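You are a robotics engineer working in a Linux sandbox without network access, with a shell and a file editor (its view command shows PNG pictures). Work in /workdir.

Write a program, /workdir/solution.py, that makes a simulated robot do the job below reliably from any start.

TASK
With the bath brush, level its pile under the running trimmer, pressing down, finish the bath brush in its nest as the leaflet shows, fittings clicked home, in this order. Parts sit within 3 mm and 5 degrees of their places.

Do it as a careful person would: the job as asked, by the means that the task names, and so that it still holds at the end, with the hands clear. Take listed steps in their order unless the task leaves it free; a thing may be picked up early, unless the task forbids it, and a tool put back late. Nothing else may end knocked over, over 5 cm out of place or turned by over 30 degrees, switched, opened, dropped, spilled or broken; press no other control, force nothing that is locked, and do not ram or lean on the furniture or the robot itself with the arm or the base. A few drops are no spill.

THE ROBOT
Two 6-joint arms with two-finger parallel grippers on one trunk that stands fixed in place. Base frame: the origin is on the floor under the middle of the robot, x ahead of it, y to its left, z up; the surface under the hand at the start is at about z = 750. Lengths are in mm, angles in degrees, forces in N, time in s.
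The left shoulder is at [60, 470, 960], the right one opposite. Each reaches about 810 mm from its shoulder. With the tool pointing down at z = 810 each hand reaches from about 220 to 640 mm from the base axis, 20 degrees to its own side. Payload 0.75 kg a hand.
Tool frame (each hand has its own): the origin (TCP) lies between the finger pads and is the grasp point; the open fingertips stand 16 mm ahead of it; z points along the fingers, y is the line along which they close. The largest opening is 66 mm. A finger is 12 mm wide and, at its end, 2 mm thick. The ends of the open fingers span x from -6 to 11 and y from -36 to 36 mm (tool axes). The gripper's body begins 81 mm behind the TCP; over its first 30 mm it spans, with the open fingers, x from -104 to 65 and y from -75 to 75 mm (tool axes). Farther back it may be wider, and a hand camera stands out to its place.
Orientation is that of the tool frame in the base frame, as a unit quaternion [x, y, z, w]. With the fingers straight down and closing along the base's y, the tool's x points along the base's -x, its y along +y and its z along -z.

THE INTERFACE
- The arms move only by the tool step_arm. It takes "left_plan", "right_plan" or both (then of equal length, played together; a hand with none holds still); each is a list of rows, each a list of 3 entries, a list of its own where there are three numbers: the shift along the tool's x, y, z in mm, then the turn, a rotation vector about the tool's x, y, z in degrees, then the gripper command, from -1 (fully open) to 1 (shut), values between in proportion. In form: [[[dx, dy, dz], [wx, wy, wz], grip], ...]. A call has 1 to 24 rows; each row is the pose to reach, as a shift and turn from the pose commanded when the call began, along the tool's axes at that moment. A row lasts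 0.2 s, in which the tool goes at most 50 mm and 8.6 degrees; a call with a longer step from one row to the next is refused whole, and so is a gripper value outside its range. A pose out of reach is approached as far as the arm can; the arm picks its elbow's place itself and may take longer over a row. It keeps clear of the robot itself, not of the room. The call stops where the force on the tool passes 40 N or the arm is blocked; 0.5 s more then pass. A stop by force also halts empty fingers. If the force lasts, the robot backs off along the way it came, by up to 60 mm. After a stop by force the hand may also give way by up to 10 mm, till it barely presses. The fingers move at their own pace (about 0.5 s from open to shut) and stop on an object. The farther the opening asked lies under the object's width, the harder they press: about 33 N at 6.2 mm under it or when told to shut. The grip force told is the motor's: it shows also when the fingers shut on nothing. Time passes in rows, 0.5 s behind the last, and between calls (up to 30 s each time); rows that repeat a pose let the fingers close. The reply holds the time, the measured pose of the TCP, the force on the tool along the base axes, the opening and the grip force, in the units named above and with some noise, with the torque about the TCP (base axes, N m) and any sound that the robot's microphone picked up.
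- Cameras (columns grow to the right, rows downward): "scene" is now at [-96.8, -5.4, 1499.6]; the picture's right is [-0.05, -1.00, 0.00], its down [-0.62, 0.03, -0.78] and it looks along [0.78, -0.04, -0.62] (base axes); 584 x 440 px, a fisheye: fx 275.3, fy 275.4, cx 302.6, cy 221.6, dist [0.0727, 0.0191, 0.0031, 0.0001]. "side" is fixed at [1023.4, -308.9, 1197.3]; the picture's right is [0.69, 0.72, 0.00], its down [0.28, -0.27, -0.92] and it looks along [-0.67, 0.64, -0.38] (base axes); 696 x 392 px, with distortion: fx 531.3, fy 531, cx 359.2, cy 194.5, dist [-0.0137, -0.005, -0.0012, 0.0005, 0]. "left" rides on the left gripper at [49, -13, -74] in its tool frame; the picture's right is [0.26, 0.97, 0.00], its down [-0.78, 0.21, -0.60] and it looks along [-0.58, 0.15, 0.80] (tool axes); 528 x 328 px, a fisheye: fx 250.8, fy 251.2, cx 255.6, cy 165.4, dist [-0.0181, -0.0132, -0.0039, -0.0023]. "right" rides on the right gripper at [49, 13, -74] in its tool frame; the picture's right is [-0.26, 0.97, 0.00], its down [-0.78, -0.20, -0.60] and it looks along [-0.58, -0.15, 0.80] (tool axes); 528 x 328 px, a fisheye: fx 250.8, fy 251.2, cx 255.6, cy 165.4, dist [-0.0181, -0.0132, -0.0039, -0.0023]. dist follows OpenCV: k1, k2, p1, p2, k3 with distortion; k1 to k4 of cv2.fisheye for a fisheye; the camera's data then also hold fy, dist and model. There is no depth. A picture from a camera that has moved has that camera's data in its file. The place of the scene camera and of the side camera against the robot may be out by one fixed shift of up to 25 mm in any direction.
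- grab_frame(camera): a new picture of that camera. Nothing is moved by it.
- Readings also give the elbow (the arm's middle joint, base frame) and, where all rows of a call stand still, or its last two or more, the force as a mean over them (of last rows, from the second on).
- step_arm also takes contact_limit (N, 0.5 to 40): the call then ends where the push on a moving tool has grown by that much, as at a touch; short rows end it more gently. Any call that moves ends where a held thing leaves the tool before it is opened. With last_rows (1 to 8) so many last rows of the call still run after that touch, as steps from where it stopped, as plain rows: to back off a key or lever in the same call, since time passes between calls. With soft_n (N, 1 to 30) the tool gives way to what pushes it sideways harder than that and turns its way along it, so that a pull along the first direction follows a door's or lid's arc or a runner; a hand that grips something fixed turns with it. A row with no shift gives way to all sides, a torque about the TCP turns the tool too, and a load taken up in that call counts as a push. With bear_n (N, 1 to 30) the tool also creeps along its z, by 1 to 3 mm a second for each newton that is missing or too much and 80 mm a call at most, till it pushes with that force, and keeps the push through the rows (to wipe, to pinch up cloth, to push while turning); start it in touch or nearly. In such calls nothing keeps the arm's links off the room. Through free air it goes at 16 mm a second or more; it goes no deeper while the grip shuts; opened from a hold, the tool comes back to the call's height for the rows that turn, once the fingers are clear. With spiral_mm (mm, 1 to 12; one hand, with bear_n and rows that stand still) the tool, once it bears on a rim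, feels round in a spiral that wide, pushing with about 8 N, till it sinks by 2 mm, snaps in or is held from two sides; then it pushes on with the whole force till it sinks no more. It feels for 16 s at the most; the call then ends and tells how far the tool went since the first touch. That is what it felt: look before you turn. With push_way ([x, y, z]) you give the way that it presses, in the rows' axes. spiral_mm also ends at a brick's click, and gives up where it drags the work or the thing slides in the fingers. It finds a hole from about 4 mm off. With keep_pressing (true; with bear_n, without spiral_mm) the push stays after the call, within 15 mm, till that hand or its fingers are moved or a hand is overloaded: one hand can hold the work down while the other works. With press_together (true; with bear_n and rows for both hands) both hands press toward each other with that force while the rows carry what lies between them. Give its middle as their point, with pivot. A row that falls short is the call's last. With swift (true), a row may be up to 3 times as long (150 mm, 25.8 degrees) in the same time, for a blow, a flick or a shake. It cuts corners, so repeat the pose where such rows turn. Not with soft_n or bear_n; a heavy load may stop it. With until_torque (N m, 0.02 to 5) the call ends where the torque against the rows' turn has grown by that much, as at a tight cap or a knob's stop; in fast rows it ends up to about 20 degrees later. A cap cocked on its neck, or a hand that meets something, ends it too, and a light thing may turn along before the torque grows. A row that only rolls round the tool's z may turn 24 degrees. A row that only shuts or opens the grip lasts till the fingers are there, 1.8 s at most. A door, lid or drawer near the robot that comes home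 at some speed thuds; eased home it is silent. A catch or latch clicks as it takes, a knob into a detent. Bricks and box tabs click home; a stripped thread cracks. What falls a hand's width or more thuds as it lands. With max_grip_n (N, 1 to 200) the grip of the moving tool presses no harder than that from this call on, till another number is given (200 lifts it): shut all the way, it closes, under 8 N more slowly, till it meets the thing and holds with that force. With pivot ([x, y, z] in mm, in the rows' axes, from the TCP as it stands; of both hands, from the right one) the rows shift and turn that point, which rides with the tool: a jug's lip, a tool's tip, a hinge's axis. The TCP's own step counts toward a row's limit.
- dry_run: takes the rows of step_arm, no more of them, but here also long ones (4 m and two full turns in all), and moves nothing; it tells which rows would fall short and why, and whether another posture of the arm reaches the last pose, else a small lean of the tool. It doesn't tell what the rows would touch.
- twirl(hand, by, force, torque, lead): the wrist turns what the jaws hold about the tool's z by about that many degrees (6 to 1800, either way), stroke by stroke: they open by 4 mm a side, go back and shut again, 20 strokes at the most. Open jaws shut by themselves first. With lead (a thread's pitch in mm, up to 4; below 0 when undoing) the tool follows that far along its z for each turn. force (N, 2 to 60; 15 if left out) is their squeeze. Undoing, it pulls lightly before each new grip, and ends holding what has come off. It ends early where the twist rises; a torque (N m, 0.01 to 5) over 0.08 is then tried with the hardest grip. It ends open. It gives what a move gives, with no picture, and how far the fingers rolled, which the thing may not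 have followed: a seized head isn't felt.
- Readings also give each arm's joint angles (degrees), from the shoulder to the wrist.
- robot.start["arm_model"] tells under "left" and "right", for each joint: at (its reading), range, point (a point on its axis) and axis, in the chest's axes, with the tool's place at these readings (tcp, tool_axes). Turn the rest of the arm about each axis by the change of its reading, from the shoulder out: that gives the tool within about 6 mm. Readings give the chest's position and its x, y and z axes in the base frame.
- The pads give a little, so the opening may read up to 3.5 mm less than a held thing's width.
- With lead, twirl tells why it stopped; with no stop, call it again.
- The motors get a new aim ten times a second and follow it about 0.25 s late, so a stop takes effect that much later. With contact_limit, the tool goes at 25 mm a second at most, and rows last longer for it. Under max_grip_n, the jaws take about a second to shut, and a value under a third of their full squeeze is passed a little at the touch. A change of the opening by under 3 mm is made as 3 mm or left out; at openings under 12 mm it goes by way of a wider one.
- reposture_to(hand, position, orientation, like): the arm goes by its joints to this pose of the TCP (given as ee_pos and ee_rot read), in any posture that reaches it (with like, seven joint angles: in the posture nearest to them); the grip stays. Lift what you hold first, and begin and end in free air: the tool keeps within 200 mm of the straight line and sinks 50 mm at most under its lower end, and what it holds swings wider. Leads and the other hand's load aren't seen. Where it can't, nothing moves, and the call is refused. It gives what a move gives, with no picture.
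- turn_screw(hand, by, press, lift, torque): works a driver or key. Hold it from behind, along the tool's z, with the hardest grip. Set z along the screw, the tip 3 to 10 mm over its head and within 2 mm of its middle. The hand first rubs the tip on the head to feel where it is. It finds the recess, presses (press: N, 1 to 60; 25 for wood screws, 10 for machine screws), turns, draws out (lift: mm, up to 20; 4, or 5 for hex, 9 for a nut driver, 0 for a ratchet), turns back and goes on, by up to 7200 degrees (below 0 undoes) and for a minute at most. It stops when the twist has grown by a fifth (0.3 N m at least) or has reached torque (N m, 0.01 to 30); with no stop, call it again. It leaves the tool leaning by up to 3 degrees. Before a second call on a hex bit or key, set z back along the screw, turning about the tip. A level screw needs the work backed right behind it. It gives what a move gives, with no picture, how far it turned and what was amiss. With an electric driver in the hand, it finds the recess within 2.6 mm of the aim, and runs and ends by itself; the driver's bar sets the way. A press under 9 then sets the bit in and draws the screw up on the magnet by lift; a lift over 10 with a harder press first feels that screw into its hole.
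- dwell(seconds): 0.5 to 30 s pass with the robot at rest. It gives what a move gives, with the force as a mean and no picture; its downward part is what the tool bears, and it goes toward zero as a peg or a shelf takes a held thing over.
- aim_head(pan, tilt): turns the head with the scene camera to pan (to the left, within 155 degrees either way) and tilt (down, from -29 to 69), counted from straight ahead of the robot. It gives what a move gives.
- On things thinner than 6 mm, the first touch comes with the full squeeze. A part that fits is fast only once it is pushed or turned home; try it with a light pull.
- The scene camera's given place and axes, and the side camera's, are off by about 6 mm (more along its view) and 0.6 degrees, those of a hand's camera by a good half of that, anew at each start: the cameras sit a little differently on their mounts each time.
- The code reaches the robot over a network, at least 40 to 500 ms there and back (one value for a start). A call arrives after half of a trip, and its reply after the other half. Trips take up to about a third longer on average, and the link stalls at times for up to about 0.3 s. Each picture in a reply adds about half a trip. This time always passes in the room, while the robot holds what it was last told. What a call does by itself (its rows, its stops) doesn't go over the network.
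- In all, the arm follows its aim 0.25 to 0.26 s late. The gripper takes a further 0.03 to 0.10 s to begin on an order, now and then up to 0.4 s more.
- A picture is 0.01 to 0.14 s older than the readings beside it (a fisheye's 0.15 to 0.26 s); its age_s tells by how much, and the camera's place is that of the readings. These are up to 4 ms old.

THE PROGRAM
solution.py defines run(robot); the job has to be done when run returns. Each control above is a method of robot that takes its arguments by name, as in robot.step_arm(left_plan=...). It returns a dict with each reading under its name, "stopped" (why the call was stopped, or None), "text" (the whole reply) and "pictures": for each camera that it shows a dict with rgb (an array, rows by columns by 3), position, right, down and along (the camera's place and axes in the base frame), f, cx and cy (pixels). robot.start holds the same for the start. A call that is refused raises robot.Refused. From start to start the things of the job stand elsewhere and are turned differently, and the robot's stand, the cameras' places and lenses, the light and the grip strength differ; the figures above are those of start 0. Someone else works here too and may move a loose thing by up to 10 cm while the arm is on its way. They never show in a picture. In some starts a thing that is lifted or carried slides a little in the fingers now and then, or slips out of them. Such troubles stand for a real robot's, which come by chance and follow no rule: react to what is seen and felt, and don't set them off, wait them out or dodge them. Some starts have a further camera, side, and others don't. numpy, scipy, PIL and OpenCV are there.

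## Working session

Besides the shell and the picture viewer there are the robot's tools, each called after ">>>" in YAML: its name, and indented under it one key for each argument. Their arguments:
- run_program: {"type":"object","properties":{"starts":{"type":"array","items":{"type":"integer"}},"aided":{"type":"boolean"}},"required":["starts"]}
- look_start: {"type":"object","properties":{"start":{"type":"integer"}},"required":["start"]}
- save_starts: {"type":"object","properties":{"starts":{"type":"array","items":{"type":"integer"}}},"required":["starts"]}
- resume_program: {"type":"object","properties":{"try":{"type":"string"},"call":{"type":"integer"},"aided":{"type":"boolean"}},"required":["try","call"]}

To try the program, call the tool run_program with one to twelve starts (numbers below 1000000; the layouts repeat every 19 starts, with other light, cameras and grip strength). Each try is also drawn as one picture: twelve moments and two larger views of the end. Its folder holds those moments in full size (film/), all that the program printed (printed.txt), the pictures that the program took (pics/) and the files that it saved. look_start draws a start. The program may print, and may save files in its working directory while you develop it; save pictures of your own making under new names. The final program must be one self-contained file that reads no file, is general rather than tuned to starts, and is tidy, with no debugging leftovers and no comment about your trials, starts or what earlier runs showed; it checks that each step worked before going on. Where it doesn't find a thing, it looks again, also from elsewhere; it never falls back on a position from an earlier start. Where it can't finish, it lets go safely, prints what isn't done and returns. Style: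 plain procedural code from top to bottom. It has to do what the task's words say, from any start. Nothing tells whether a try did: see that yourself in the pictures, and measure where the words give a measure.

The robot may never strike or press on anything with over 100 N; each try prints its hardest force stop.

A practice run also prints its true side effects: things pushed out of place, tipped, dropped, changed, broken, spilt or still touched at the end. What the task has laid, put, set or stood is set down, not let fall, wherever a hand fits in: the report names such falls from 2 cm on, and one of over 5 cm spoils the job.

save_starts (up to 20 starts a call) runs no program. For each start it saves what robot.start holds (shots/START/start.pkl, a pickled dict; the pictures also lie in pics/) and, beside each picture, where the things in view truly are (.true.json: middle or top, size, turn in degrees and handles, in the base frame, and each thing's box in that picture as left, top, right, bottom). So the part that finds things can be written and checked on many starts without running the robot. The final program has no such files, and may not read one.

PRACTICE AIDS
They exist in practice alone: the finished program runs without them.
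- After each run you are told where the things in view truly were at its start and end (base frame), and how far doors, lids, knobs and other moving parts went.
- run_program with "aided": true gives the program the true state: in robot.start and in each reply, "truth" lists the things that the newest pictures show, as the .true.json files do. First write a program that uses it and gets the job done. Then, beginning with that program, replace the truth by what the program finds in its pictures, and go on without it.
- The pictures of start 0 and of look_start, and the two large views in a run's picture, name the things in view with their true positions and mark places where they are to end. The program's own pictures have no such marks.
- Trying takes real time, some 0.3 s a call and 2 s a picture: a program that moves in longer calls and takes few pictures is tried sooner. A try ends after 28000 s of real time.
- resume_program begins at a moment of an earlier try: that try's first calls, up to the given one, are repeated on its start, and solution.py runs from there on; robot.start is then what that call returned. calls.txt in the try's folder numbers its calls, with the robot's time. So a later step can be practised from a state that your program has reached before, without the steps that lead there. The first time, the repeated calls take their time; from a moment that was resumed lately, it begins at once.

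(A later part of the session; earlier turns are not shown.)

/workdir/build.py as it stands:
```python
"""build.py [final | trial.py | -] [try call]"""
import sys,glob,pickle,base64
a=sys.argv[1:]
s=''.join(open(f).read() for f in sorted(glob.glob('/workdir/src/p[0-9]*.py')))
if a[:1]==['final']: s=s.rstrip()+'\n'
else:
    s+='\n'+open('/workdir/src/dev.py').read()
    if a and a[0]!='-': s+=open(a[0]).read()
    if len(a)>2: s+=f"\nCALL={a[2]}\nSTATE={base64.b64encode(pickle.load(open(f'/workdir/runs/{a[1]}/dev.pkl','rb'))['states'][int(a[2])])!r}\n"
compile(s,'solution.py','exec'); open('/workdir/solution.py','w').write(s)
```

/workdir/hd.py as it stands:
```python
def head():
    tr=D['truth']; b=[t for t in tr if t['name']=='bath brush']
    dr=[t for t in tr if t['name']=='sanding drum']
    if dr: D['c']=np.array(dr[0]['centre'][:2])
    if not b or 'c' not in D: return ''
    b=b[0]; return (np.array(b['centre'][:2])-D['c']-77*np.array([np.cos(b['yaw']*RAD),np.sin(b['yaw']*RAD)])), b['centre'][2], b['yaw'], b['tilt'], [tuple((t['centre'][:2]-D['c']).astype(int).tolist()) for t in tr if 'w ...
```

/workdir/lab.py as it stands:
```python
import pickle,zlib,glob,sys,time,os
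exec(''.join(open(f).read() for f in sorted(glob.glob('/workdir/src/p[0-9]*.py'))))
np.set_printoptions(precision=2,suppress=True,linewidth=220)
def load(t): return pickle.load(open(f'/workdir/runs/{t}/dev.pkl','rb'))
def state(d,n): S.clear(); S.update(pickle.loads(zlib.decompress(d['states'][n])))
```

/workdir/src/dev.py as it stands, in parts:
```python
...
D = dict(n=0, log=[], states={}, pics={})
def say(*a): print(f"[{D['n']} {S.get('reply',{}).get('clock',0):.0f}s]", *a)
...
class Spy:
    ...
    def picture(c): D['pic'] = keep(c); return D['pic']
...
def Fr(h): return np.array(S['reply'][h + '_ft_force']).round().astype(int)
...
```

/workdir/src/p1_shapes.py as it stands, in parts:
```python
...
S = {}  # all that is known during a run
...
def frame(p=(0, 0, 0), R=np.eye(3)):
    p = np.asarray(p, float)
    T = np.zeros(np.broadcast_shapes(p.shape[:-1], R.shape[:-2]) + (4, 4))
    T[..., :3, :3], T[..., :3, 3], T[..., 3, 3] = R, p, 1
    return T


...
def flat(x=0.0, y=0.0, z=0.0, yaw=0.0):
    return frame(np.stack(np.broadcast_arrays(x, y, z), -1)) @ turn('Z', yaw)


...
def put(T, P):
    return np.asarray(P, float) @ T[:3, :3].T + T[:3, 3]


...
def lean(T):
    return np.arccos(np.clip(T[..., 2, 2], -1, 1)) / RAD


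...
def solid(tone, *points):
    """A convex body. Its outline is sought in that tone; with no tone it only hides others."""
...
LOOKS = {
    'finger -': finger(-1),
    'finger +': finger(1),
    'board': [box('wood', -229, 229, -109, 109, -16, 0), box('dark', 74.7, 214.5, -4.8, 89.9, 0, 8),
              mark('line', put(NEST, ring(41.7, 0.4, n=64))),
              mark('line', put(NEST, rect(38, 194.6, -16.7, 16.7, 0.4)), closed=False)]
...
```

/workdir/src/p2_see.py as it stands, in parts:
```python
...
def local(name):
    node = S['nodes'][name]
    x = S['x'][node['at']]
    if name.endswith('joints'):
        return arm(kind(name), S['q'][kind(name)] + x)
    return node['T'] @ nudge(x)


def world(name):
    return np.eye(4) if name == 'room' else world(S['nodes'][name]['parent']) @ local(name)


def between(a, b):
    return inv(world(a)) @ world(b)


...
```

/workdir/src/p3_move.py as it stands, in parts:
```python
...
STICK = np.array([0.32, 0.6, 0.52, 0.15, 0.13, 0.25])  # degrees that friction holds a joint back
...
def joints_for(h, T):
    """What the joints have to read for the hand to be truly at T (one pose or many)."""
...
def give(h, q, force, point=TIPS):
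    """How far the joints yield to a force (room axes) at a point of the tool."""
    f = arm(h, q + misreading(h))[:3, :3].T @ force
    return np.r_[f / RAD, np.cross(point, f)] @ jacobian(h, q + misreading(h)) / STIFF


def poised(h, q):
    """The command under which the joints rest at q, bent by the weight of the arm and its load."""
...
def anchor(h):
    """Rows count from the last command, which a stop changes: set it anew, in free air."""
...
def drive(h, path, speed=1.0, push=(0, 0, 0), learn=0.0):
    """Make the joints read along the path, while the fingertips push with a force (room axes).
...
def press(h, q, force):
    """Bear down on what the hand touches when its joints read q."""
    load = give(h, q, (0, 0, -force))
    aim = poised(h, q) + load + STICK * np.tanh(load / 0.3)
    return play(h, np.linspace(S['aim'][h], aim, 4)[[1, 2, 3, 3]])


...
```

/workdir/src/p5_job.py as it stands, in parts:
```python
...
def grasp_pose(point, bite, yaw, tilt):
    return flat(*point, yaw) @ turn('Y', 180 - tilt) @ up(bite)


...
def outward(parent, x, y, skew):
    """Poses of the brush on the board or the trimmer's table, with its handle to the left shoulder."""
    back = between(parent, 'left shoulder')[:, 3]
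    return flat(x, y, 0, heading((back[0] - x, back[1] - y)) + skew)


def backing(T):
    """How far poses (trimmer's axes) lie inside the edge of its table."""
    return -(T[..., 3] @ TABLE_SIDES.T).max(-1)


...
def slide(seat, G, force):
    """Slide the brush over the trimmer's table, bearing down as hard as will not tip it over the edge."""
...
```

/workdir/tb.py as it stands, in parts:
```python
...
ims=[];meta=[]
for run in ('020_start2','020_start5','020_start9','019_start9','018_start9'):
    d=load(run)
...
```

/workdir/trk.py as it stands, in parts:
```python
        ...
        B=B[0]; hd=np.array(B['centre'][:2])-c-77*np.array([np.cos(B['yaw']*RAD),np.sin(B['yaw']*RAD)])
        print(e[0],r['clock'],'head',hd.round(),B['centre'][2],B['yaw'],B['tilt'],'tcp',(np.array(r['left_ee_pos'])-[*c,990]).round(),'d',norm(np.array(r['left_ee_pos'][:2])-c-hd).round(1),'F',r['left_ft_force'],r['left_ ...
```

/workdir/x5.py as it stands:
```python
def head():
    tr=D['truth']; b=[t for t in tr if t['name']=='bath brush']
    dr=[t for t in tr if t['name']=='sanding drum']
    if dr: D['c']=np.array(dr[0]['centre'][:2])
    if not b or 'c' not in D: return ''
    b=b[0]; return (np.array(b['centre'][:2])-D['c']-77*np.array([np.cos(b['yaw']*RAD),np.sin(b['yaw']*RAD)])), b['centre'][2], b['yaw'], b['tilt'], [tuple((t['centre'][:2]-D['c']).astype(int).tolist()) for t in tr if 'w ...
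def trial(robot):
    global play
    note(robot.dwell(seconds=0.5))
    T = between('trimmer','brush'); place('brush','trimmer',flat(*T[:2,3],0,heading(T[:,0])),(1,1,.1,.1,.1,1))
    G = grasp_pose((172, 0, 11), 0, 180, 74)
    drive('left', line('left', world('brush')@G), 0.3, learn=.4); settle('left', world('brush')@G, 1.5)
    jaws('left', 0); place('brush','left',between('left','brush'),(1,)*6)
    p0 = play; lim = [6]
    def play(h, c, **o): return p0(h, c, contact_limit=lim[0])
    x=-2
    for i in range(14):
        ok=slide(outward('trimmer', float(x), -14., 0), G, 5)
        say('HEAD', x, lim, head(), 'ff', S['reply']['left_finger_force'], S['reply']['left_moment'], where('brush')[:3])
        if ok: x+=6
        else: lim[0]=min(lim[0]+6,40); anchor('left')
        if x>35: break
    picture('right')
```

```bash
cd /workdir && cat > tb2.py <<'E'
exec(open('lab.py').read())
bar=np.linspace([-166,130,62.],[-177,189,62],13)
for run,n0,ns in (('020_start2',73,(78,79,80,81,82,85,86)),('023_start2',None,(96,97,98,99)),('024_start2',None,(109,110,111,112,114,116,118,119,121)),('020_start5',72,(76,77,78,79,80,83)),('020_start9',68,(71,72,73,74,75,79))):
    d=load(run)
    for n in ns:
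        state(d,n); q=S['q']['left']; r=S['reply']
        if n0: state(d,n0); S['q']['left']=q
        T=between('left','trimmer'); P=put(T,bar); w=r['left_width']
        V=np.vstack([p['v'] for p in LOOKS['finger +']])+(0,w/2,0); pl=solid(None,V)['planes']
        dist=(np.c_[P,np.ones(13)]@pl.T).max(1)
        cam=put(inv(T),[47,-14,-97])
        print(run[:3],run[-1],n,'tilt',round(180-lean(inv(T))),'tip',inv(T)[:3,3].round(),'E',P[0].round(),'F',P[-1].round(),'d',dist.min().round(1),'cam',cam.round(),backing(frame(cam)).round(),r['left_moment'],r['stopped'] and 'STOP')
E
python tb2.py
```

```text
020 2 78 tilt 77 tip [-169.   81.   10.] E [-46.  45. -32.] F [-37.  91. -70.] d 22.3 cam [-267.  120.  -15.] -78.0 [0.16, 0.03, -0.04] None
020 2 79 tilt 77 tip [-152.   87.    6.] E [-47.  32. -44.] F [-38.  78. -81.] d 13.0 cam [-251.  124.  -18.] -70.0 [0.1, -0.01, -0.01] None
020 2 80 tilt 77 tip [-149.   91.    5.] E [-47.  27. -45.] F [-38.  74. -81.] d 11.3 cam [-248.  128.  -18.] -71.0 [0.06, -0.05, -0.06] STOP
020 2 81 tilt 76 tip [-140.  100.    9.] E [-43.  16. -48.] F [-34.  63. -83.] d 7.6 cam [-241.  135.  -14.] -72.0 [-0.04, -0.17, -0.06] STOP
020 2 82 tilt 76 tip [-136.   98.    8.] E [-43.  15. -53.] F [-34.  62. -88.] d 8.8 cam [-236.  133.  -15.] -67.0 [-0.05, -0.15, -0.03] STOP
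020 2 85 tilt 77 tip [-154.   73.    7.] E [-45.  44. -49.] F [-36.  90. -86.] d 14.9 cam [-252.  112.  -17.] -62.0 [0.14, 0.15, -0.02] None
020 2 86 tilt 77 tip [-150.   96.    8.] E [-46.  23. -41.] F [-38.  70. -77.] d 11.5 cam [-250.  132.  -16.] -75.0 [0.09, 0.2, -0.02] None
023 2 96 tilt 59 tip [-166.   76.    2.] E [-39.  46. -54.] F [-20.  93. -87.] d 8.3 cam [-267.  115.   12.] -74.0 [-0.19, -1.54, 1.29] STOP
023 2 97 tilt 59 tip [-166.   76.    2.] E [-39.  46. -54.] F [-20.  93. -87.] d 8.1 cam [-267.  115.   13.] -73.0 [-0.21, -1.37, 1.06] STOP
023 2 98 tilt 59 tip [-165.   78.    3.] E [-38.  43. -53.] F [-20.  90. -86.] d 9.7 cam [-266.  116.   14.] -74.0 [-0.56, -0.71, 0.28] None
023 2 99 tilt 58 tip [-165.   78.    3.] E [-38.  43. -54.] F [-19.  90. -87.] d 9.4 cam [-266.  117.   14.] -74.0 [-0.37, -1.27, 0.72] STOP
024 2 109 tilt 73 tip [-140.   71.    9.] E [-36.  40. -64.] F [ -25.   87. -100.] d 5.1 cam [-240.  109.   -9.] -52.0 [-0.09, -0.08, -0.02] None
024 2 110 tilt 73 tip [-135.   69.    9.] E [-35.  39. -69.] F [ -24.   85. -105.] d 5.3 cam [-236.  108.   -9.] -48.0 [-0.12, -0.06, -0.01] None
024 2 111 tilt 73 tip [-131.   67.    8.] E [-34.  38. -74.] F [ -24.   84. -110.] d 6.0 cam [-232.  105.   -8.] -43.0 [-0.69, -1.1, 0.92] None
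024 2 112 tilt 73 tip [-129.   66.    8.] E [-34.  37. -76.] F [ -25.   84. -112.] d 6.5 cam [-230.  103.   -8.] -40.0 [-0.23, -0.5, 0.29] STOP
024 2 114 tilt 73 tip [-127.   66.    8.] E [-34.  36. -77.] F [ -25.   83. -114.] d 6.8 cam [-228.  103.   -8.] -39.0 [-0.21, -0.46, 0.29] STOP
024 2 116 tilt 73 tip [-126.   65.    9.] E [-34.  36. -78.] F [ -25.   83. -115.] d 7.0 cam [-227.  102.   -8.] -38.0 [-0.15, -0.28, 0.29] STOP
024 2 118 tilt 73 tip [-126.   66.    8.] E [-34.  36. -79.] F [ -25.   83. -115.] d 7.6 cam [-227.  103.   -9.] -38.0 [-1.93, -2.18, 1.65] None
024 2 119 tilt 73 tip [-124.   65.    8.] E [-34.  35. -81.] F [ -26.   82. -117.] d 7.8 cam [-226.  101.   -8.] -36.0 [-0.15, -0.15, 0.23] STOP
024 2 121 tilt 73 tip [-123.   64.    8.] E [-34.  35. -82.] F [ -26.   82. -118.] d 8.0 cam [-225.  100.   -7.] -35.0 [-0.48, -1.11, 0.53] STOP
020 5 76 tilt 78 tip [-169.  109.   10.] E [-49.  21. -18.] F [-41.  68. -54.] d 20.6 cam [-268.  145.  -15.] -97.0 [-0.08, -0.11, -0.1] None
020 5 77 tilt 77 tip [-154.  111.    8.] E [-48.  12. -31.] F [-40.  59. -67.] d 12.3 cam [-253.  147.  -17.] -89.0 [-0.06, -0.14, -0.07] None
020 5 78 tilt 77 tip [-148.  118.    7.] E [-49.   3. -33.] F [-41.  51. -69.] d 10.9 cam [-247.  153.  -18.] -89.0 [0.1, 0.2, -0.05] STOP
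020 5 79 tilt 77 tip [-137.  144.    8.] E [-48. -25. -32.] F [-40.  24. -66.] d 9.5 cam [-238.  175.  -16.] -100.0 [-0.14, -0.2, -0.02] None
020 5 80 tilt 78 tip [-152.  111.   15.] E [-41.  10. -30.] F [-34.  57. -66.] d 8.1 cam [-252.  147.  -10.] -87.0 [-0.07, -0.05, 0.02] None
020 5 83 tilt 78 tip [-140.  136.   11.] E [-45. -15. -31.] F [-37.  33. -66.] d 6.3 cam [-241.  168.  -14.] -96.0 [0.09, 0.12, -0.05] None
020 9 71 tilt 54 tip [-186.   59.   10.] E [-38.  73. -37.] F [-18. 123. -64.] d 39.0 cam [-290.   87.   29.] -67.0 [0.05, -0.26, -0.1] None
020 9 72 tilt 54 tip [-165.   50.    9.] E [-28.  76. -52.] F [-11. 128. -75.] d 35.5 cam [-270.   70.   28.] -42.0 [0.08, 0.11, -0.05] None
020 9 73 tilt 54 tip [-152.   39.    9.] E [-21.  84. -60.] F [ -7. 139. -81.] d 41.4 cam [-258.   52.   29.] -20.0 [0.09, 0.06, -0.06] None
020 9 74 tilt 54 tip [-139.   30.    9.] E [-16.  93. -67.] F [ -4. 149. -85.] d 50.4 cam [-246.   36.   28.] -0.0 [0.07, -0.25, -0.16] None
020 9 75 tilt 54 tip [-130.   16.    9.] E [-13. 107. -72.] F [ -3. 165. -87.] d 64.6 cam [-237.   17.   29.] 7.0 [0.11, -0.21, -0.09] None
020 9 79 tilt 54 tip [-137.   38.    9.] E [-17.  86. -67.] F [ -4. 142. -83.] d 42.6 cam [-244.   42.   28.] -4.0 [-0.1, 0.23, 0.04] None
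```

```bash
cd /workdir && (cat hd.py; cat <<'E'
def trial(robot):
    G = inv(local('brush')); G = grasp_pose(G[:3,3]*(1,0,1), 0, 180, 77)
    slide(outward('trimmer', -52., 6., 0), G, 3)
    for y in (6., -6., -20.):
        for x in (-30,-14,-8,-2,4,10,-14):
            ok=slide(outward('trimmer', float(x), y, 0), G, 5)
            hd=head(); say('HEAD', x, y, ok, hd, 'd', norm(hd[0]+D['c']-S['reply']['left_ee_pos'][:2]).round(1), Fr('left'))
            if not ok: anchor('left')
        picture('right')
E
) > x5.py; python build.py x5.py 020_start2 76
```

```text
(no output)
```

>>> resume_program:
  try: "020_start2"
  call: 76
  aided: true

```text
start 2: the program ran to its end; ended at 126 s after 2 calls; force stops 0; side effects: bath brush is still touched; picture: runs/025_start2/film.png
truly, at the start (base frame, mm): bath brush middle [417.0, 127.0, 789.0], turned -91.0 degrees; work board middle [363.0, 40.0, 762.0], turned -91.0 degrees; wooden grip middle [304.0, -104.0, 771.0], turned -91.0 degrees; brass rivet middle [375.0, -55.0, 780.0], turned -91.0 degrees; brass rivet middle [374.0, -105.0, 780.0], turned -91.0 degrees; brass rivet middle [373.0, -155.0, 780.0], turned -91.0 degrees; red thumb pad middle [430.0, -57.0, 776.0], turned -91.0 degrees; steel eyelet middle [429.0, -106.0, 777.0], turned -91.0 degrees; white hanging loop middle [428.0, -157.0, 784.0], turned -91.0 degrees; rough brush middle [596.0, 181.0, 911.0], turned 60.0 degrees; rough brush middle [594.0, 180.0, 865.0], turned 10.0 degrees; rough brush middle [592.0, 179.0, 819.0], turned -40.0 degrees; rough brush middle [575.0, 57.0, 773.0], turned 8.0 degrees; rough brush middle [589.0, 178.0, 773.0], turned -90.0 degrees; fibre wad middle [543.0, -63.0, 754.0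]; fibre wad middle [581.0, -22.0, 755.0]
truly, at the end (base frame, mm): bath brush middle [783.0, 90.0, 1013.0], turned 151.0 degrees; work board middle [363.0, 40.0, 762.0], turned -91.0 degrees; wooden grip middle [304.0, -104.0, 771.0], turned -91.0 degrees; brass rivet middle [375.0, -55.0, 780.0], turned -91.0 degrees; brass rivet middle [374.0, -105.0, 780.0], turned -91.0 degrees; brass rivet middle [373.0, -155.0, 780.0], turned -91.0 degrees; red thumb pad middle [430.0, -57.0, 776.0], turned -91.0 degrees; steel eyelet middle [429.0, -106.0, 777.0], turned -91.0 degrees; white hanging loop middle [428.0, -157.0, 784.0], turned -91.0 degrees; clamp screw middle [722.0, 213.0, 1052.0], turned to 180.0 degrees (shut 0.0, open 180.0); rough brush middle [596.0, 181.0, 911.0], turned 60.0 degrees; rough brush middle [594.0, 180.0, 865.0], turned 10.0 degrees; dark fibre wad middle [846.0, 129.0, 1000.0]; rough brush middle [592.0, 179.0, 819.0], turned -40.0 degrees; trimmer head middle [893.0, 151.0, 1062.0], slid to -0.0 (shut -6.0, open 10.0); dark fibre wad middle [906.0, 15.0, 1001.0]
truly, parts that move: clamp screw turns from 0 (shut) to 180 (open) degrees: 180 at the start, 180 to 180 on the way, 180 at the end; sanding drum turns from 0 (shut) to 360 (open) degrees: 371702 at the start, 371702 to 377232 on the way, 377232 at the end; trimmer head slides from -6 (shut) to 10 (open) mm: -0 at the start, -0 to -0 on the way, -0 at the end
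```

```bash
cd /workdir && grep HEAD runs/025_start2/printed.txt | cut -c1-190 | tail -46
```

```text
    hd=head(); say('HEAD', x, y, ok, hd, 'd', norm(hd[0]+D['c']-S['reply']['left_ee_pos'][:2]).round(1), Fr('left'))
```

```bash
cd /workdir && sed -i "s/    if dr: D\['c'\]=.*/    D['c']=np.round((world('trimmer')[:2,3]-(35,7))\/50)*50+(35,7)/" hd.py x5.py && python build.py x5.py 020_start2 76
```

```text
(no output)
```

>>> resume_program:
  try: "020_start2"
  call: 76
  aided: true

```text
start 2: the program ran to its end; ended at 171 s after 26 calls; force stops 1, the hardest at 40 N; side effects: bath brush is still touched; picture: runs/026_start2/film.png
truly, at the start (base frame, mm): bath brush middle [417.0, 127.0, 789.0], turned -91.0 degrees; work board middle [363.0, 40.0, 762.0], turned -91.0 degrees; wooden grip middle [304.0, -104.0, 771.0], turned -91.0 degrees; brass rivet middle [375.0, -55.0, 780.0], turned -91.0 degrees; brass rivet middle [374.0, -105.0, 780.0], turned -91.0 degrees; brass rivet middle [373.0, -155.0, 780.0], turned -91.0 degrees; red thumb pad middle [430.0, -57.0, 776.0], turned -91.0 degrees; steel eyelet middle [429.0, -106.0, 777.0], turned -91.0 degrees; white hanging loop middle [428.0, -157.0, 784.0], turned -91.0 degrees; rough brush middle [596.0, 181.0, 911.0], turned 60.0 degrees; rough brush middle [594.0, 180.0, 865.0], turned 10.0 degrees; rough brush middle [592.0, 179.0, 819.0], turned -40.0 degrees; rough brush middle [575.0, 57.0, 773.0], turned 8.0 degrees; rough brush middle [589.0, 178.0, 773.0], turned -90.0 degrees; fibre wad middle [543.0, -63.0, 754.0]; fibre wad middle [581.0, -22.0, 755.0]
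truly, at the end (base frame, mm): bath brush middle [779.0, 66.0, 1013.0], turned 151.0 degrees; work board middle [363.0, 40.0, 762.0], turned -91.0 degrees; wooden grip middle [304.0, -104.0, 771.0], turned -91.0 degrees; brass rivet middle [375.0, -55.0, 780.0], turned -91.0 degrees; brass rivet middle [374.0, -105.0, 780.0], turned -91.0 degrees; brass rivet middle [373.0, -155.0, 780.0], turned -91.0 degrees; red thumb pad middle [430.0, -57.0, 776.0], turned -91.0 degrees; steel eyelet middle [429.0, -106.0, 777.0], turned -91.0 degrees; white hanging loop middle [428.0, -157.0, 784.0], turned -91.0 degrees; clamp screw middle [722.0, 213.0, 1052.0], turned to 180.0 degrees (shut 0.0, open 180.0); rough brush middle [596.0, 181.0, 911.0], turned 60.0 degrees; dark fibre wad middle [847.0, 133.0, 1000.0]; rough brush middle [594.0, 180.0, 865.0], turned 10.0 degrees; sanding drum middle [885.0, 57.0, 1044.0], turned to 514032.1 degrees (shut 0.0, open 360.0); rough brush middle [592.0, 179.0, 819.0], turned -40.0 degrees; trimmer head middle [893.0, 151.0, 1062.0], slid to -0.0 (shut -6.0, open 10.0)
truly, parts that move: clamp screw turns from 0 (shut) to 180 (open) degrees: 180 at the start, 180 to 180 on the way, 180 at the end; sanding drum turns from 0 (shut) to 360 (open) degrees: 371702 at the start, 371702 to 514032 on the way, 514032 at the end; trimmer head slides from -6 (shut) to 10 (open) mm: -0 at the start, -0 to -0 on the way, -0 at the end
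```

```bash
cd /workdir && grep HEAD runs/026_start2/printed.txt | cut -c1-190 | tail -46
```

```text
[78 126s] HEAD -30 6.0 True (array([-34.7,  -4.3]), 1013.0, 151.0, 0, [(-39, 72), (21, -42)]) d 201.9 [-10   4   1]
[79 128s] HEAD -14 6.0 True (array([-16.7,  -0.3]), 1013.0, 151.0, 0, [(-39, 72)]) d 201.5 [-9  4  3]
[80 130s] HEAD -8 6.0 True (array([-11. ,  -1.1]), 1013.0, 152.0, 0, [(-39, 72)]) d 201.7 [-10   5   3]
[81 132s] HEAD -2 6.0 True (array([-7.4,  5. ]), 1013.0, 153.0, 0, [(-39, 72)]) d 197.0 [-10   6   2]
[82 134s] HEAD 4 6.0 True (array([-2.4,  4. ]), 1013.0, 153.0, 0, [(-39, 72)]) d 196.7 [-10   5   3]
[83 136s] HEAD 10 6.0 True (array([-3. ,  8.9]), 1013.0, 152.0, 0, [(-39, 74)]) d 188.4 [-12   6   2]
[84 138s] HEAD -14 6.0 True (array([-31. ,  -1.1]), 1013.0, 152.0, 0, [(-38, 74)]) d 189.1 [10 -6  1]
[86 141s] HEAD -30 -6.0 True (array([-49.3, -17.5]), 1013.0, 150.0, 0, [(-38, 74)]) d 189.4 [10 -5  0]
[87 143s] HEAD -14 -6.0 True (array([-22. ,   5.9]), 1013.0, 152.0, 0, [(-38, 74)]) d 188.6 [-10   5   1]
[88 145s] HEAD -8 -6.0 True (array([-27.7, -17.3]), 1013.0, 151.0, 0, [(-38, 74)]) d 189.1 [-9  6  4]
[89 147s] HEAD -2 -6.0 True (array([-7.4, 11. ]), 1013.0, 153.0, 0, [(-38, 75)]) d 188.2 [-9  5  2]
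[90 149s] HEAD 4 -6.0 True (array([-16.7, -19.3]), 1013.0, 151.0, 0, [(-38, 75)]) d 188.6 [-11   7   0]
[91 151s] HEAD 10 -6.0 False (array([-1.4, 12. ]), 1013.0, 153.0, 0, [(-38, 75)]) d 183.4 [-1  2 -1]
[93 155s] HEAD -14 -6.0 True (array([-37.7, -13.3]), 1013.0, 151.0, 0, [(-38, 76)]) d 183.6 [12 -5  2]
[95 157s] HEAD -30 -20.0 True (array([-51.3, -24.5]), 1013.0, 150.0, 0, [(-38, 76)]) d 183.7 [12 -5  0]
[96 160s] HEAD -14 -20.0 True (array([-25. ,  -4.1]), 1013.0, 152.0, 0, [(-38, 76)]) d 183.4 [-9  6  2]
[97 162s] HEAD -8 -20.0 True (array([-29.7, -25.3]), 1013.0, 151.0, 0, [(-38, 76)]) d 183.6 [-11   7   1]
[98 164s] HEAD -2 -20.0 True (array([-11. ,  -0.1]), 1013.0, 152.0, 0, [(-38, 76)]) d 183.6 [-10   6   1]
[99 166s] HEAD 4 -20.0 True (array([-23.3, -32.5]), 1013.0, 150.0, 0, [(-38, 76)]) d 183.1 [-9  9  1]
[100 168s] HEAD 10 -20.0 True (array([-0.4,  0. ]), 1013.0, 153.0, 0, [(-38, 76)]) d 182.6 [-11   7   1]
[101 171s] HEAD -14 -20.0 True (array([-38.7, -28.3]), 1013.0, 151.0, 0, [(-38, 76)]) d 183.3 [12 -5  0]
```

```bash
cd /workdir && (cat hd.py; cat <<'E'
def rep(*a):
    hd=head(); say('HEAD', *a, hd[:4], 'd', norm(hd[0]+D['c']-S['reply']['left_ee_pos'][:2]).round(1), 'z', S['reply']['left_ee_pos'][2], Fr('left'))
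def trial(robot):
    G = inv(local('brush')); G = grasp_pose(G[:3,3]*(1,0,1), 0, 180, 77)
    for x in (-4,0,4,8,12,16):
        T = world('trimmer') @ outward('trimmer', float(x), 6., 0) @ G
        q = joints_for('left', T); q0 = S['aim']['left']
        a = poised('left', q) + STICK*(0,1,-1,0,0,0) + give('left', q, (1.5,-.8,-5))
        rep(x, play('left', np.linspace(q0, a, 23)[1:]))
    picture('right')
    q = S['q']['left']
    for f in (8, 12, 16, 20, 24):
        press('left', q, f); rep('press', f)
E
) > x5.py; python build.py x5.py 026_start2 80
```

```text
(no output)
```

>>> resume_program:
  try: "026_start2"
  call: 80
  aided: true

```text
start 2: the program ran to its end; ended at 169 s after 12 calls; force stops 0; side effects: bath brush is still touched; picture: runs/027_start2/film.png
truly, at the start (base frame, mm): bath brush middle [417.0, 127.0, 789.0], turned -91.0 degrees; work board middle [363.0, 40.0, 762.0], turned -91.0 degrees; wooden grip middle [304.0, -104.0, 771.0], turned -91.0 degrees; brass rivet middle [375.0, -55.0, 780.0], turned -91.0 degrees; brass rivet middle [374.0, -105.0, 780.0], turned -91.0 degrees; brass rivet middle [373.0, -155.0, 780.0], turned -91.0 degrees; red thumb pad middle [430.0, -57.0, 776.0], turned -91.0 degrees; steel eyelet middle [429.0, -106.0, 777.0], turned -91.0 degrees; white hanging loop middle [428.0, -157.0, 784.0], turned -91.0 degrees; rough brush middle [596.0, 181.0, 911.0], turned 60.0 degrees; rough brush middle [594.0, 180.0, 865.0], turned 10.0 degrees; rough brush middle [592.0, 179.0, 819.0], turned -40.0 degrees; rough brush middle [575.0, 57.0, 773.0], turned 8.0 degrees; rough brush middle [589.0, 178.0, 773.0], turned -90.0 degrees; fibre wad middle [543.0, -63.0,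 754.0]; fibre wad middle [581.0, -22.0, 755.0]
truly, at the end (base frame, mm): bath brush middle [818.0, 90.0, 1013.0], turned 153.0 degrees; work board middle [363.0, 40.0, 762.0], turned -91.0 degrees; wooden grip middle [304.0, -104.0, 771.0], turned -91.0 degrees; brass rivet middle [375.0, -55.0, 780.0], turned -91.0 degrees; brass rivet middle [374.0, -105.0, 780.0], turned -91.0 degrees; brass rivet middle [373.0, -155.0, 780.0], turned -91.0 degrees; red thumb pad middle [430.0, -57.0, 776.0], turned -91.0 degrees; steel eyelet middle [429.0, -106.0, 777.0], turned -91.0 degrees; white hanging loop middle [428.0, -157.0, 784.0], turned -91.0 degrees; clamp screw middle [722.0, 213.0, 1052.0], turned to 180.0 degrees (shut 0.0, open 180.0); dark fibre wad middle [846.0, 129.0, 1000.0]; rough brush middle [596.0, 181.0, 911.0], turned 60.0 degrees; rough brush middle [594.0, 180.0, 865.0], turned 10.0 degrees; trimmer head middle [893.0, 151.0, 1062.0], slid to -0.0 (shut -6.0, open 10.0); sanding drum middle [885.0, 57.0, 1044.0], turned to 508243.3 degrees (shut 0.0, open 360.0); rough brush middle [592.0, 179.0, 819.0], turned -40.0 degrees
truly, parts that move: clamp screw turns from 0 (shut) to 180 (open) degrees: 180 at the start, 180 to 180 on the way, 180 at the end; sanding drum turns from 0 (shut) to 360 (open) degrees: 371702 at the start, 371702 to 508243 on the way, 508243 at the end; trimmer head slides from -6 (shut) to 10 (open) mm: -0 at the start, -0 to -0 on the way, -0 at the end
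```

```bash
cd /workdir && grep -E 'HEAD|TEXT|Error' runs/027_start2/printed.txt | cut -c1-190 | tail -46
```

```text
[81 135s] HEAD -4 True (array([-8.7, -4.3]), 1013.0, 151.0, 0) d 202.1 z 1003.9 [-10   5   3]
[82 140s] HEAD 0 True (array([-5.7, -6.3]), 1013.0, 151.0, 0) d 201.6 z 1003.7 [-10   5   2]
[83 146s] HEAD 4 True (array([-2.7, -8.3]), 1013.0, 151.0, 0) d 201.7 z 1003.7 [-9  5  3]
[84 151s] HEAD 8 True (array([ 1.3, -9.3]), 1013.0, 151.0, 0) d 202.1 z 1003.2 [-10   8   2]
[85 156s] HEAD 12 True (array([ -5. , -12.7]), 1013.0, 149.0, 0) d 194.9 z 1002.4 [-9  8  3]
[86 161s] HEAD 16 True (array([  0.7, -11.5]), 1013.0, 150.0, 0) d 195.2 z 1002.5 [-10   8   2]
[88 163s] HEAD press 8 (array([  0.7, -10.5]), 1013.0, 150.0, 0) d 194.7 z 1003.3 [ 7 -7 11]
[89 164s] HEAD press 12 (array([ 0.3, -8.3]), 1013.0, 151.0, 0) d 193.9 z 1003.5 [ 8 -7 14]
[90 166s] HEAD press 16 (array([ 0.3, -7.3]), 1013.0, 151.0, 0) d 194.5 z 1003.8 [ 4 -5 18]
[91 168s] HEAD press 20 (array([ 1.6, -2. ]), 1013.0, 153.0, 0) d 194.1 z 1002.0 [ 0 -2 21]
[92 169s] HEAD press 24 (array([ 1.6, -2. ]), 1013.0, 153.0, 0) d 194.3 z 1001.8 [ 3 -4 26]
```

```bash
cd /workdir
(cat hd.py; cat <<'E'
def rep(*a):
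    hd=head(); say('HEAD', *a, hd[:4], 'd', norm(hd[0]+D['c']-S['reply']['left_ee_pos'][:2]).round(1), 'z', S['reply']['left_ee_pos'][2], Fr('left'), S['reply']['left_moment'], S['q']['left'][3:], round(180-lean(world('left')),1))
def trial(robot):
    P = inv(local('brush'))[:3,3]*(1,0,1); base = outward('trimmer', 0., -4., 0)
    for s,tilt in ((-12,76),(-4,75),(4,74),(12,73),(-14,72),(0,71),(6,70),(-14,69),(0,68),(0,68.5),(0,69),(0,69.5),(0,70)):
        T = world('trimmer') @ base @ flat(-s) @ grasp_pose(P, 0, 180, tilt)
        q = joints_for('left', T)
        rep(s, tilt, drive('left', np.linspace(S['q']['left'], q, 3), .06, (0,0,-6)))
    picture('right')
E
) > x5.py; python build.py x5.py 026_start2 80
```

```text
(no output)
```

>>> resume_program:
  try: "026_start2"
  call: 80
  aided: true

```text
start 2: the program ran to its end; ended at 171 s after 14 calls; force stops 1, the hardest at 40 N; side effects: bath brush is still touched; picture: runs/028_start2/film.png
truly, at the start (base frame, mm): bath brush middle [417.0, 127.0, 789.0], turned -91.0 degrees; work board middle [363.0, 40.0, 762.0], turned -91.0 degrees; wooden grip middle [304.0, -104.0, 771.0], turned -91.0 degrees; brass rivet middle [375.0, -55.0, 780.0], turned -91.0 degrees; brass rivet middle [374.0, -105.0, 780.0], turned -91.0 degrees; brass rivet middle [373.0, -155.0, 780.0], turned -91.0 degrees; red thumb pad middle [430.0, -57.0, 776.0], turned -91.0 degrees; steel eyelet middle [429.0, -106.0, 777.0], turned -91.0 degrees; white hanging loop middle [428.0, -157.0, 784.0], turned -91.0 degrees; rough brush middle [596.0, 181.0, 911.0], turned 60.0 degrees; rough brush middle [594.0, 180.0, 865.0], turned 10.0 degrees; rough brush middle [592.0, 179.0, 819.0], turned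 -40.0 degrees; rough brush middle [575.0, 57.0, 773.0], turned 8.0 degrees; rough brush middle [589.0, 178.0, 773.0], turned -90.0 degrees; fibre wad middle [543.0, -63.0, 754.0]; fibre wad middle [581.0, -22.0, 755.0]
truly, at the end (base frame, mm): bath brush middle [804.0, 91.0, 1013.0], turned 153.0 degrees; work board middle [363.0, 40.0, 762.0], turned -91.0 degrees; wooden grip middle [304.0, -104.0, 771.0], turned -91.0 degrees; brass rivet middle [375.0, -55.0, 780.0], turned -91.0 degrees; brass rivet middle [374.0, -105.0, 780.0], turned -91.0 degrees; brass rivet middle [373.0, -155.0, 780.0], turned -91.0 degrees; red thumb pad middle [430.0, -57.0, 776.0], turned -91.0 degrees; steel eyelet middle [429.0, -106.0, 777.0], turned -91.0 degrees; white hanging loop middle [428.0, -157.0, 784.0], turned -91.0 degrees; clamp screw middle [722.0, 213.0, 1052.0], turned to 180.0 degrees (shut 0.0, open 180.0); dark fibre wad middle [845.0, 130.0, 1000.0]; rough brush middle [596.0, 181.0, 911.0], turned 60.0 degrees; rough brush middle [594.0, 180.0, 865.0], turned 10.0 degrees; trimmer head middle [893.0, 151.0, 1062.0], slid to -0.0 (shut -6.0, open 10.0); sanding drum middle [885.0, 57.0, 1044.0], turned to 514377.7 degrees (shut 0.0, open 360.0); rough brush middle [592.0, 179.0, 819.0], turned -40.0 degrees
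truly, parts that move: clamp screw turns from 0 (shut) to 180 (open) degrees: 180 at the start, 180 to 180 on the way, 180 at the end; sanding drum turns from 0 (shut) to 360 (open) degrees: 371702 at the start, 371702 to 514378 on the way, 514378 at the end; trimmer head slides from -6 (shut) to 10 (open) mm: -0 at the start, -0 to -0 on the way, -0 at the end
```

```bash
cd /workdir && grep -E 'HEAD|TEXT|Error' runs/028_start2/printed.txt | cut -c1-190 | tail -46
```

```text
[81 133s] HEAD -12 76 True (array([-11. ,  -1.1]), 1013.0, 152.0, 0) d 202.1 z 1004.1 [-2  2  1] [0.01, -0.21, 0.09] [ 1.6 -1.5 -2.1] 75.0
[82 133s]    TEXT stopped in row 6 (left hand): the force on the tool passed its limit at 40 N (the readings are from after the stop); the commanded pose is now the measured one
[82 135s] HEAD -4 75 False (array([-18.3,  -7.5]), 1013.0, 150.0, 0) d 195.4 z 1002.4 [ 2 -1  0] [0.07, 0.07, -0.03] [ 1.9  0.1 -2.4] 74.2
[83 138s] HEAD 4 74 True (array([ -5.7, -10.3]), 1018.0, 151.0, 2) d 195.7 z 1011.9 [-13   6  -1] [-0.03, -0.01, 0.0] [-1.4  5.2  1. ] 73.4
[84 142s] HEAD 12 73 True (array([ -5. , -13.1]), 1017.0, 152.0, 2) d 189.6 z 1013.2 [-19  11  -2] [-0.3, -0.51, 0.17] [-2.4  8.7  2. ] 72.4
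[85 147s] HEAD -14 72 True (array([-23.4,   3. ]), 1015.0, 153.0, 1) d 191.0 z 1010.0 [13 -6 -1] [0.03, -0.03, -0.1] [-1.5  4.7  0.6] 71.6
[86 151s] HEAD 0 71 True (array([-11.4,  -2. ]), 1017.0, 153.0, 2) d 190.5 z 1013.9 [-12   6  -1] [-0.04, -0.07, -0.01] [-0.4  9.5 -0.2] 70.6
[87 154s] HEAD 6 70 True (array([-6.4, -5. ]), 1018.0, 153.0, 2) d 190.4 z 1015.0 [-15   8  -2] [-0.1, -0.3, 0.12] [-1.1 12.5  0.6] 69.7
[88 158s] HEAD -14 69 True (array([-23.4,   4. ]), 1016.0, 153.0, 1) d 190.4 z 1011.1 [13 -6 -1] [-0.04, 0.0, 0.02] [-1.4 10.2  1. ] 68.5
[89 162s] HEAD 0 68 True (array([-12.4,  -3. ]), 1018.0, 153.0, 2) d 189.7 z 1015.6 [-14   5  -2] [-0.04, -0.26, -0.06] [-0.4 15.1 -0. ] 67.7
[90 164s] HEAD 0 68.5 True (array([-11.4,  -1. ]), 1016.0, 153.0, 2) d 190.1 z 1012.9 [ 1 -2  2] [0.06, 0.17, 0.06] [-1.4 14.1  1.2] 67.9
[91 166s] HEAD 0 69 True (array([-12.4,  -2. ]), 1015.0, 153.0, 1) d 190.3 z 1009.8 [ 1 -1  3] [0.12, 0.26, 0.06] [ 0.  13.2 -0.4] 68.1
[92 168s] HEAD 0 69.5 True (array([-12.4,  -2. ]), 1014.0, 153.0, 1) d 190.3 z 1009.3 [ 0 -1  3] [0.14, 0.25, 0.05] [-0.2 13.  -0.1] 68.1
[93 171s] HEAD 0 70 True (array([-12.4,  -1. ]), 1013.0, 153.0, 0) d 189.7 z 1007.5 [0 1 1] [0.09, 0.18, 0.03] [-0.9 12.   0.3] 68.6
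```

```bash
cd /workdir && ls && wc src/*.py
```

```text
b1.py
b2.py
b3.py
b4.py
build.py
bundle.py
crop.py
e1.py
fake.py
fakeall.sh
geo.py
grid.py
hd.py
keep
kin.py
lab.py
last.sh
lib0.py
lib1.py
mont.py
off1.py
off2.py
off3.py
off4.py
off5.py
pics
runs
setup_lay.py
shots
side.py
solution.py
src
src_v1
start0
t1.py
t2.py
t3.py
tb.py
tb2.py
trk.py
v
vis.py
x1.py
x2.py
x3.py
x4.py
x5.py
   89   721  5745 src/dev.py
  206  1309  9161 src/p1_shapes.py
  293  1815 12698 src/p2_see.py
  287  1958 12952 src/p3_move.py
   71   481  3529 src/p4_start.py
  320  1820 12723 src/p5_job.py
 1266  8104 56808 total
```

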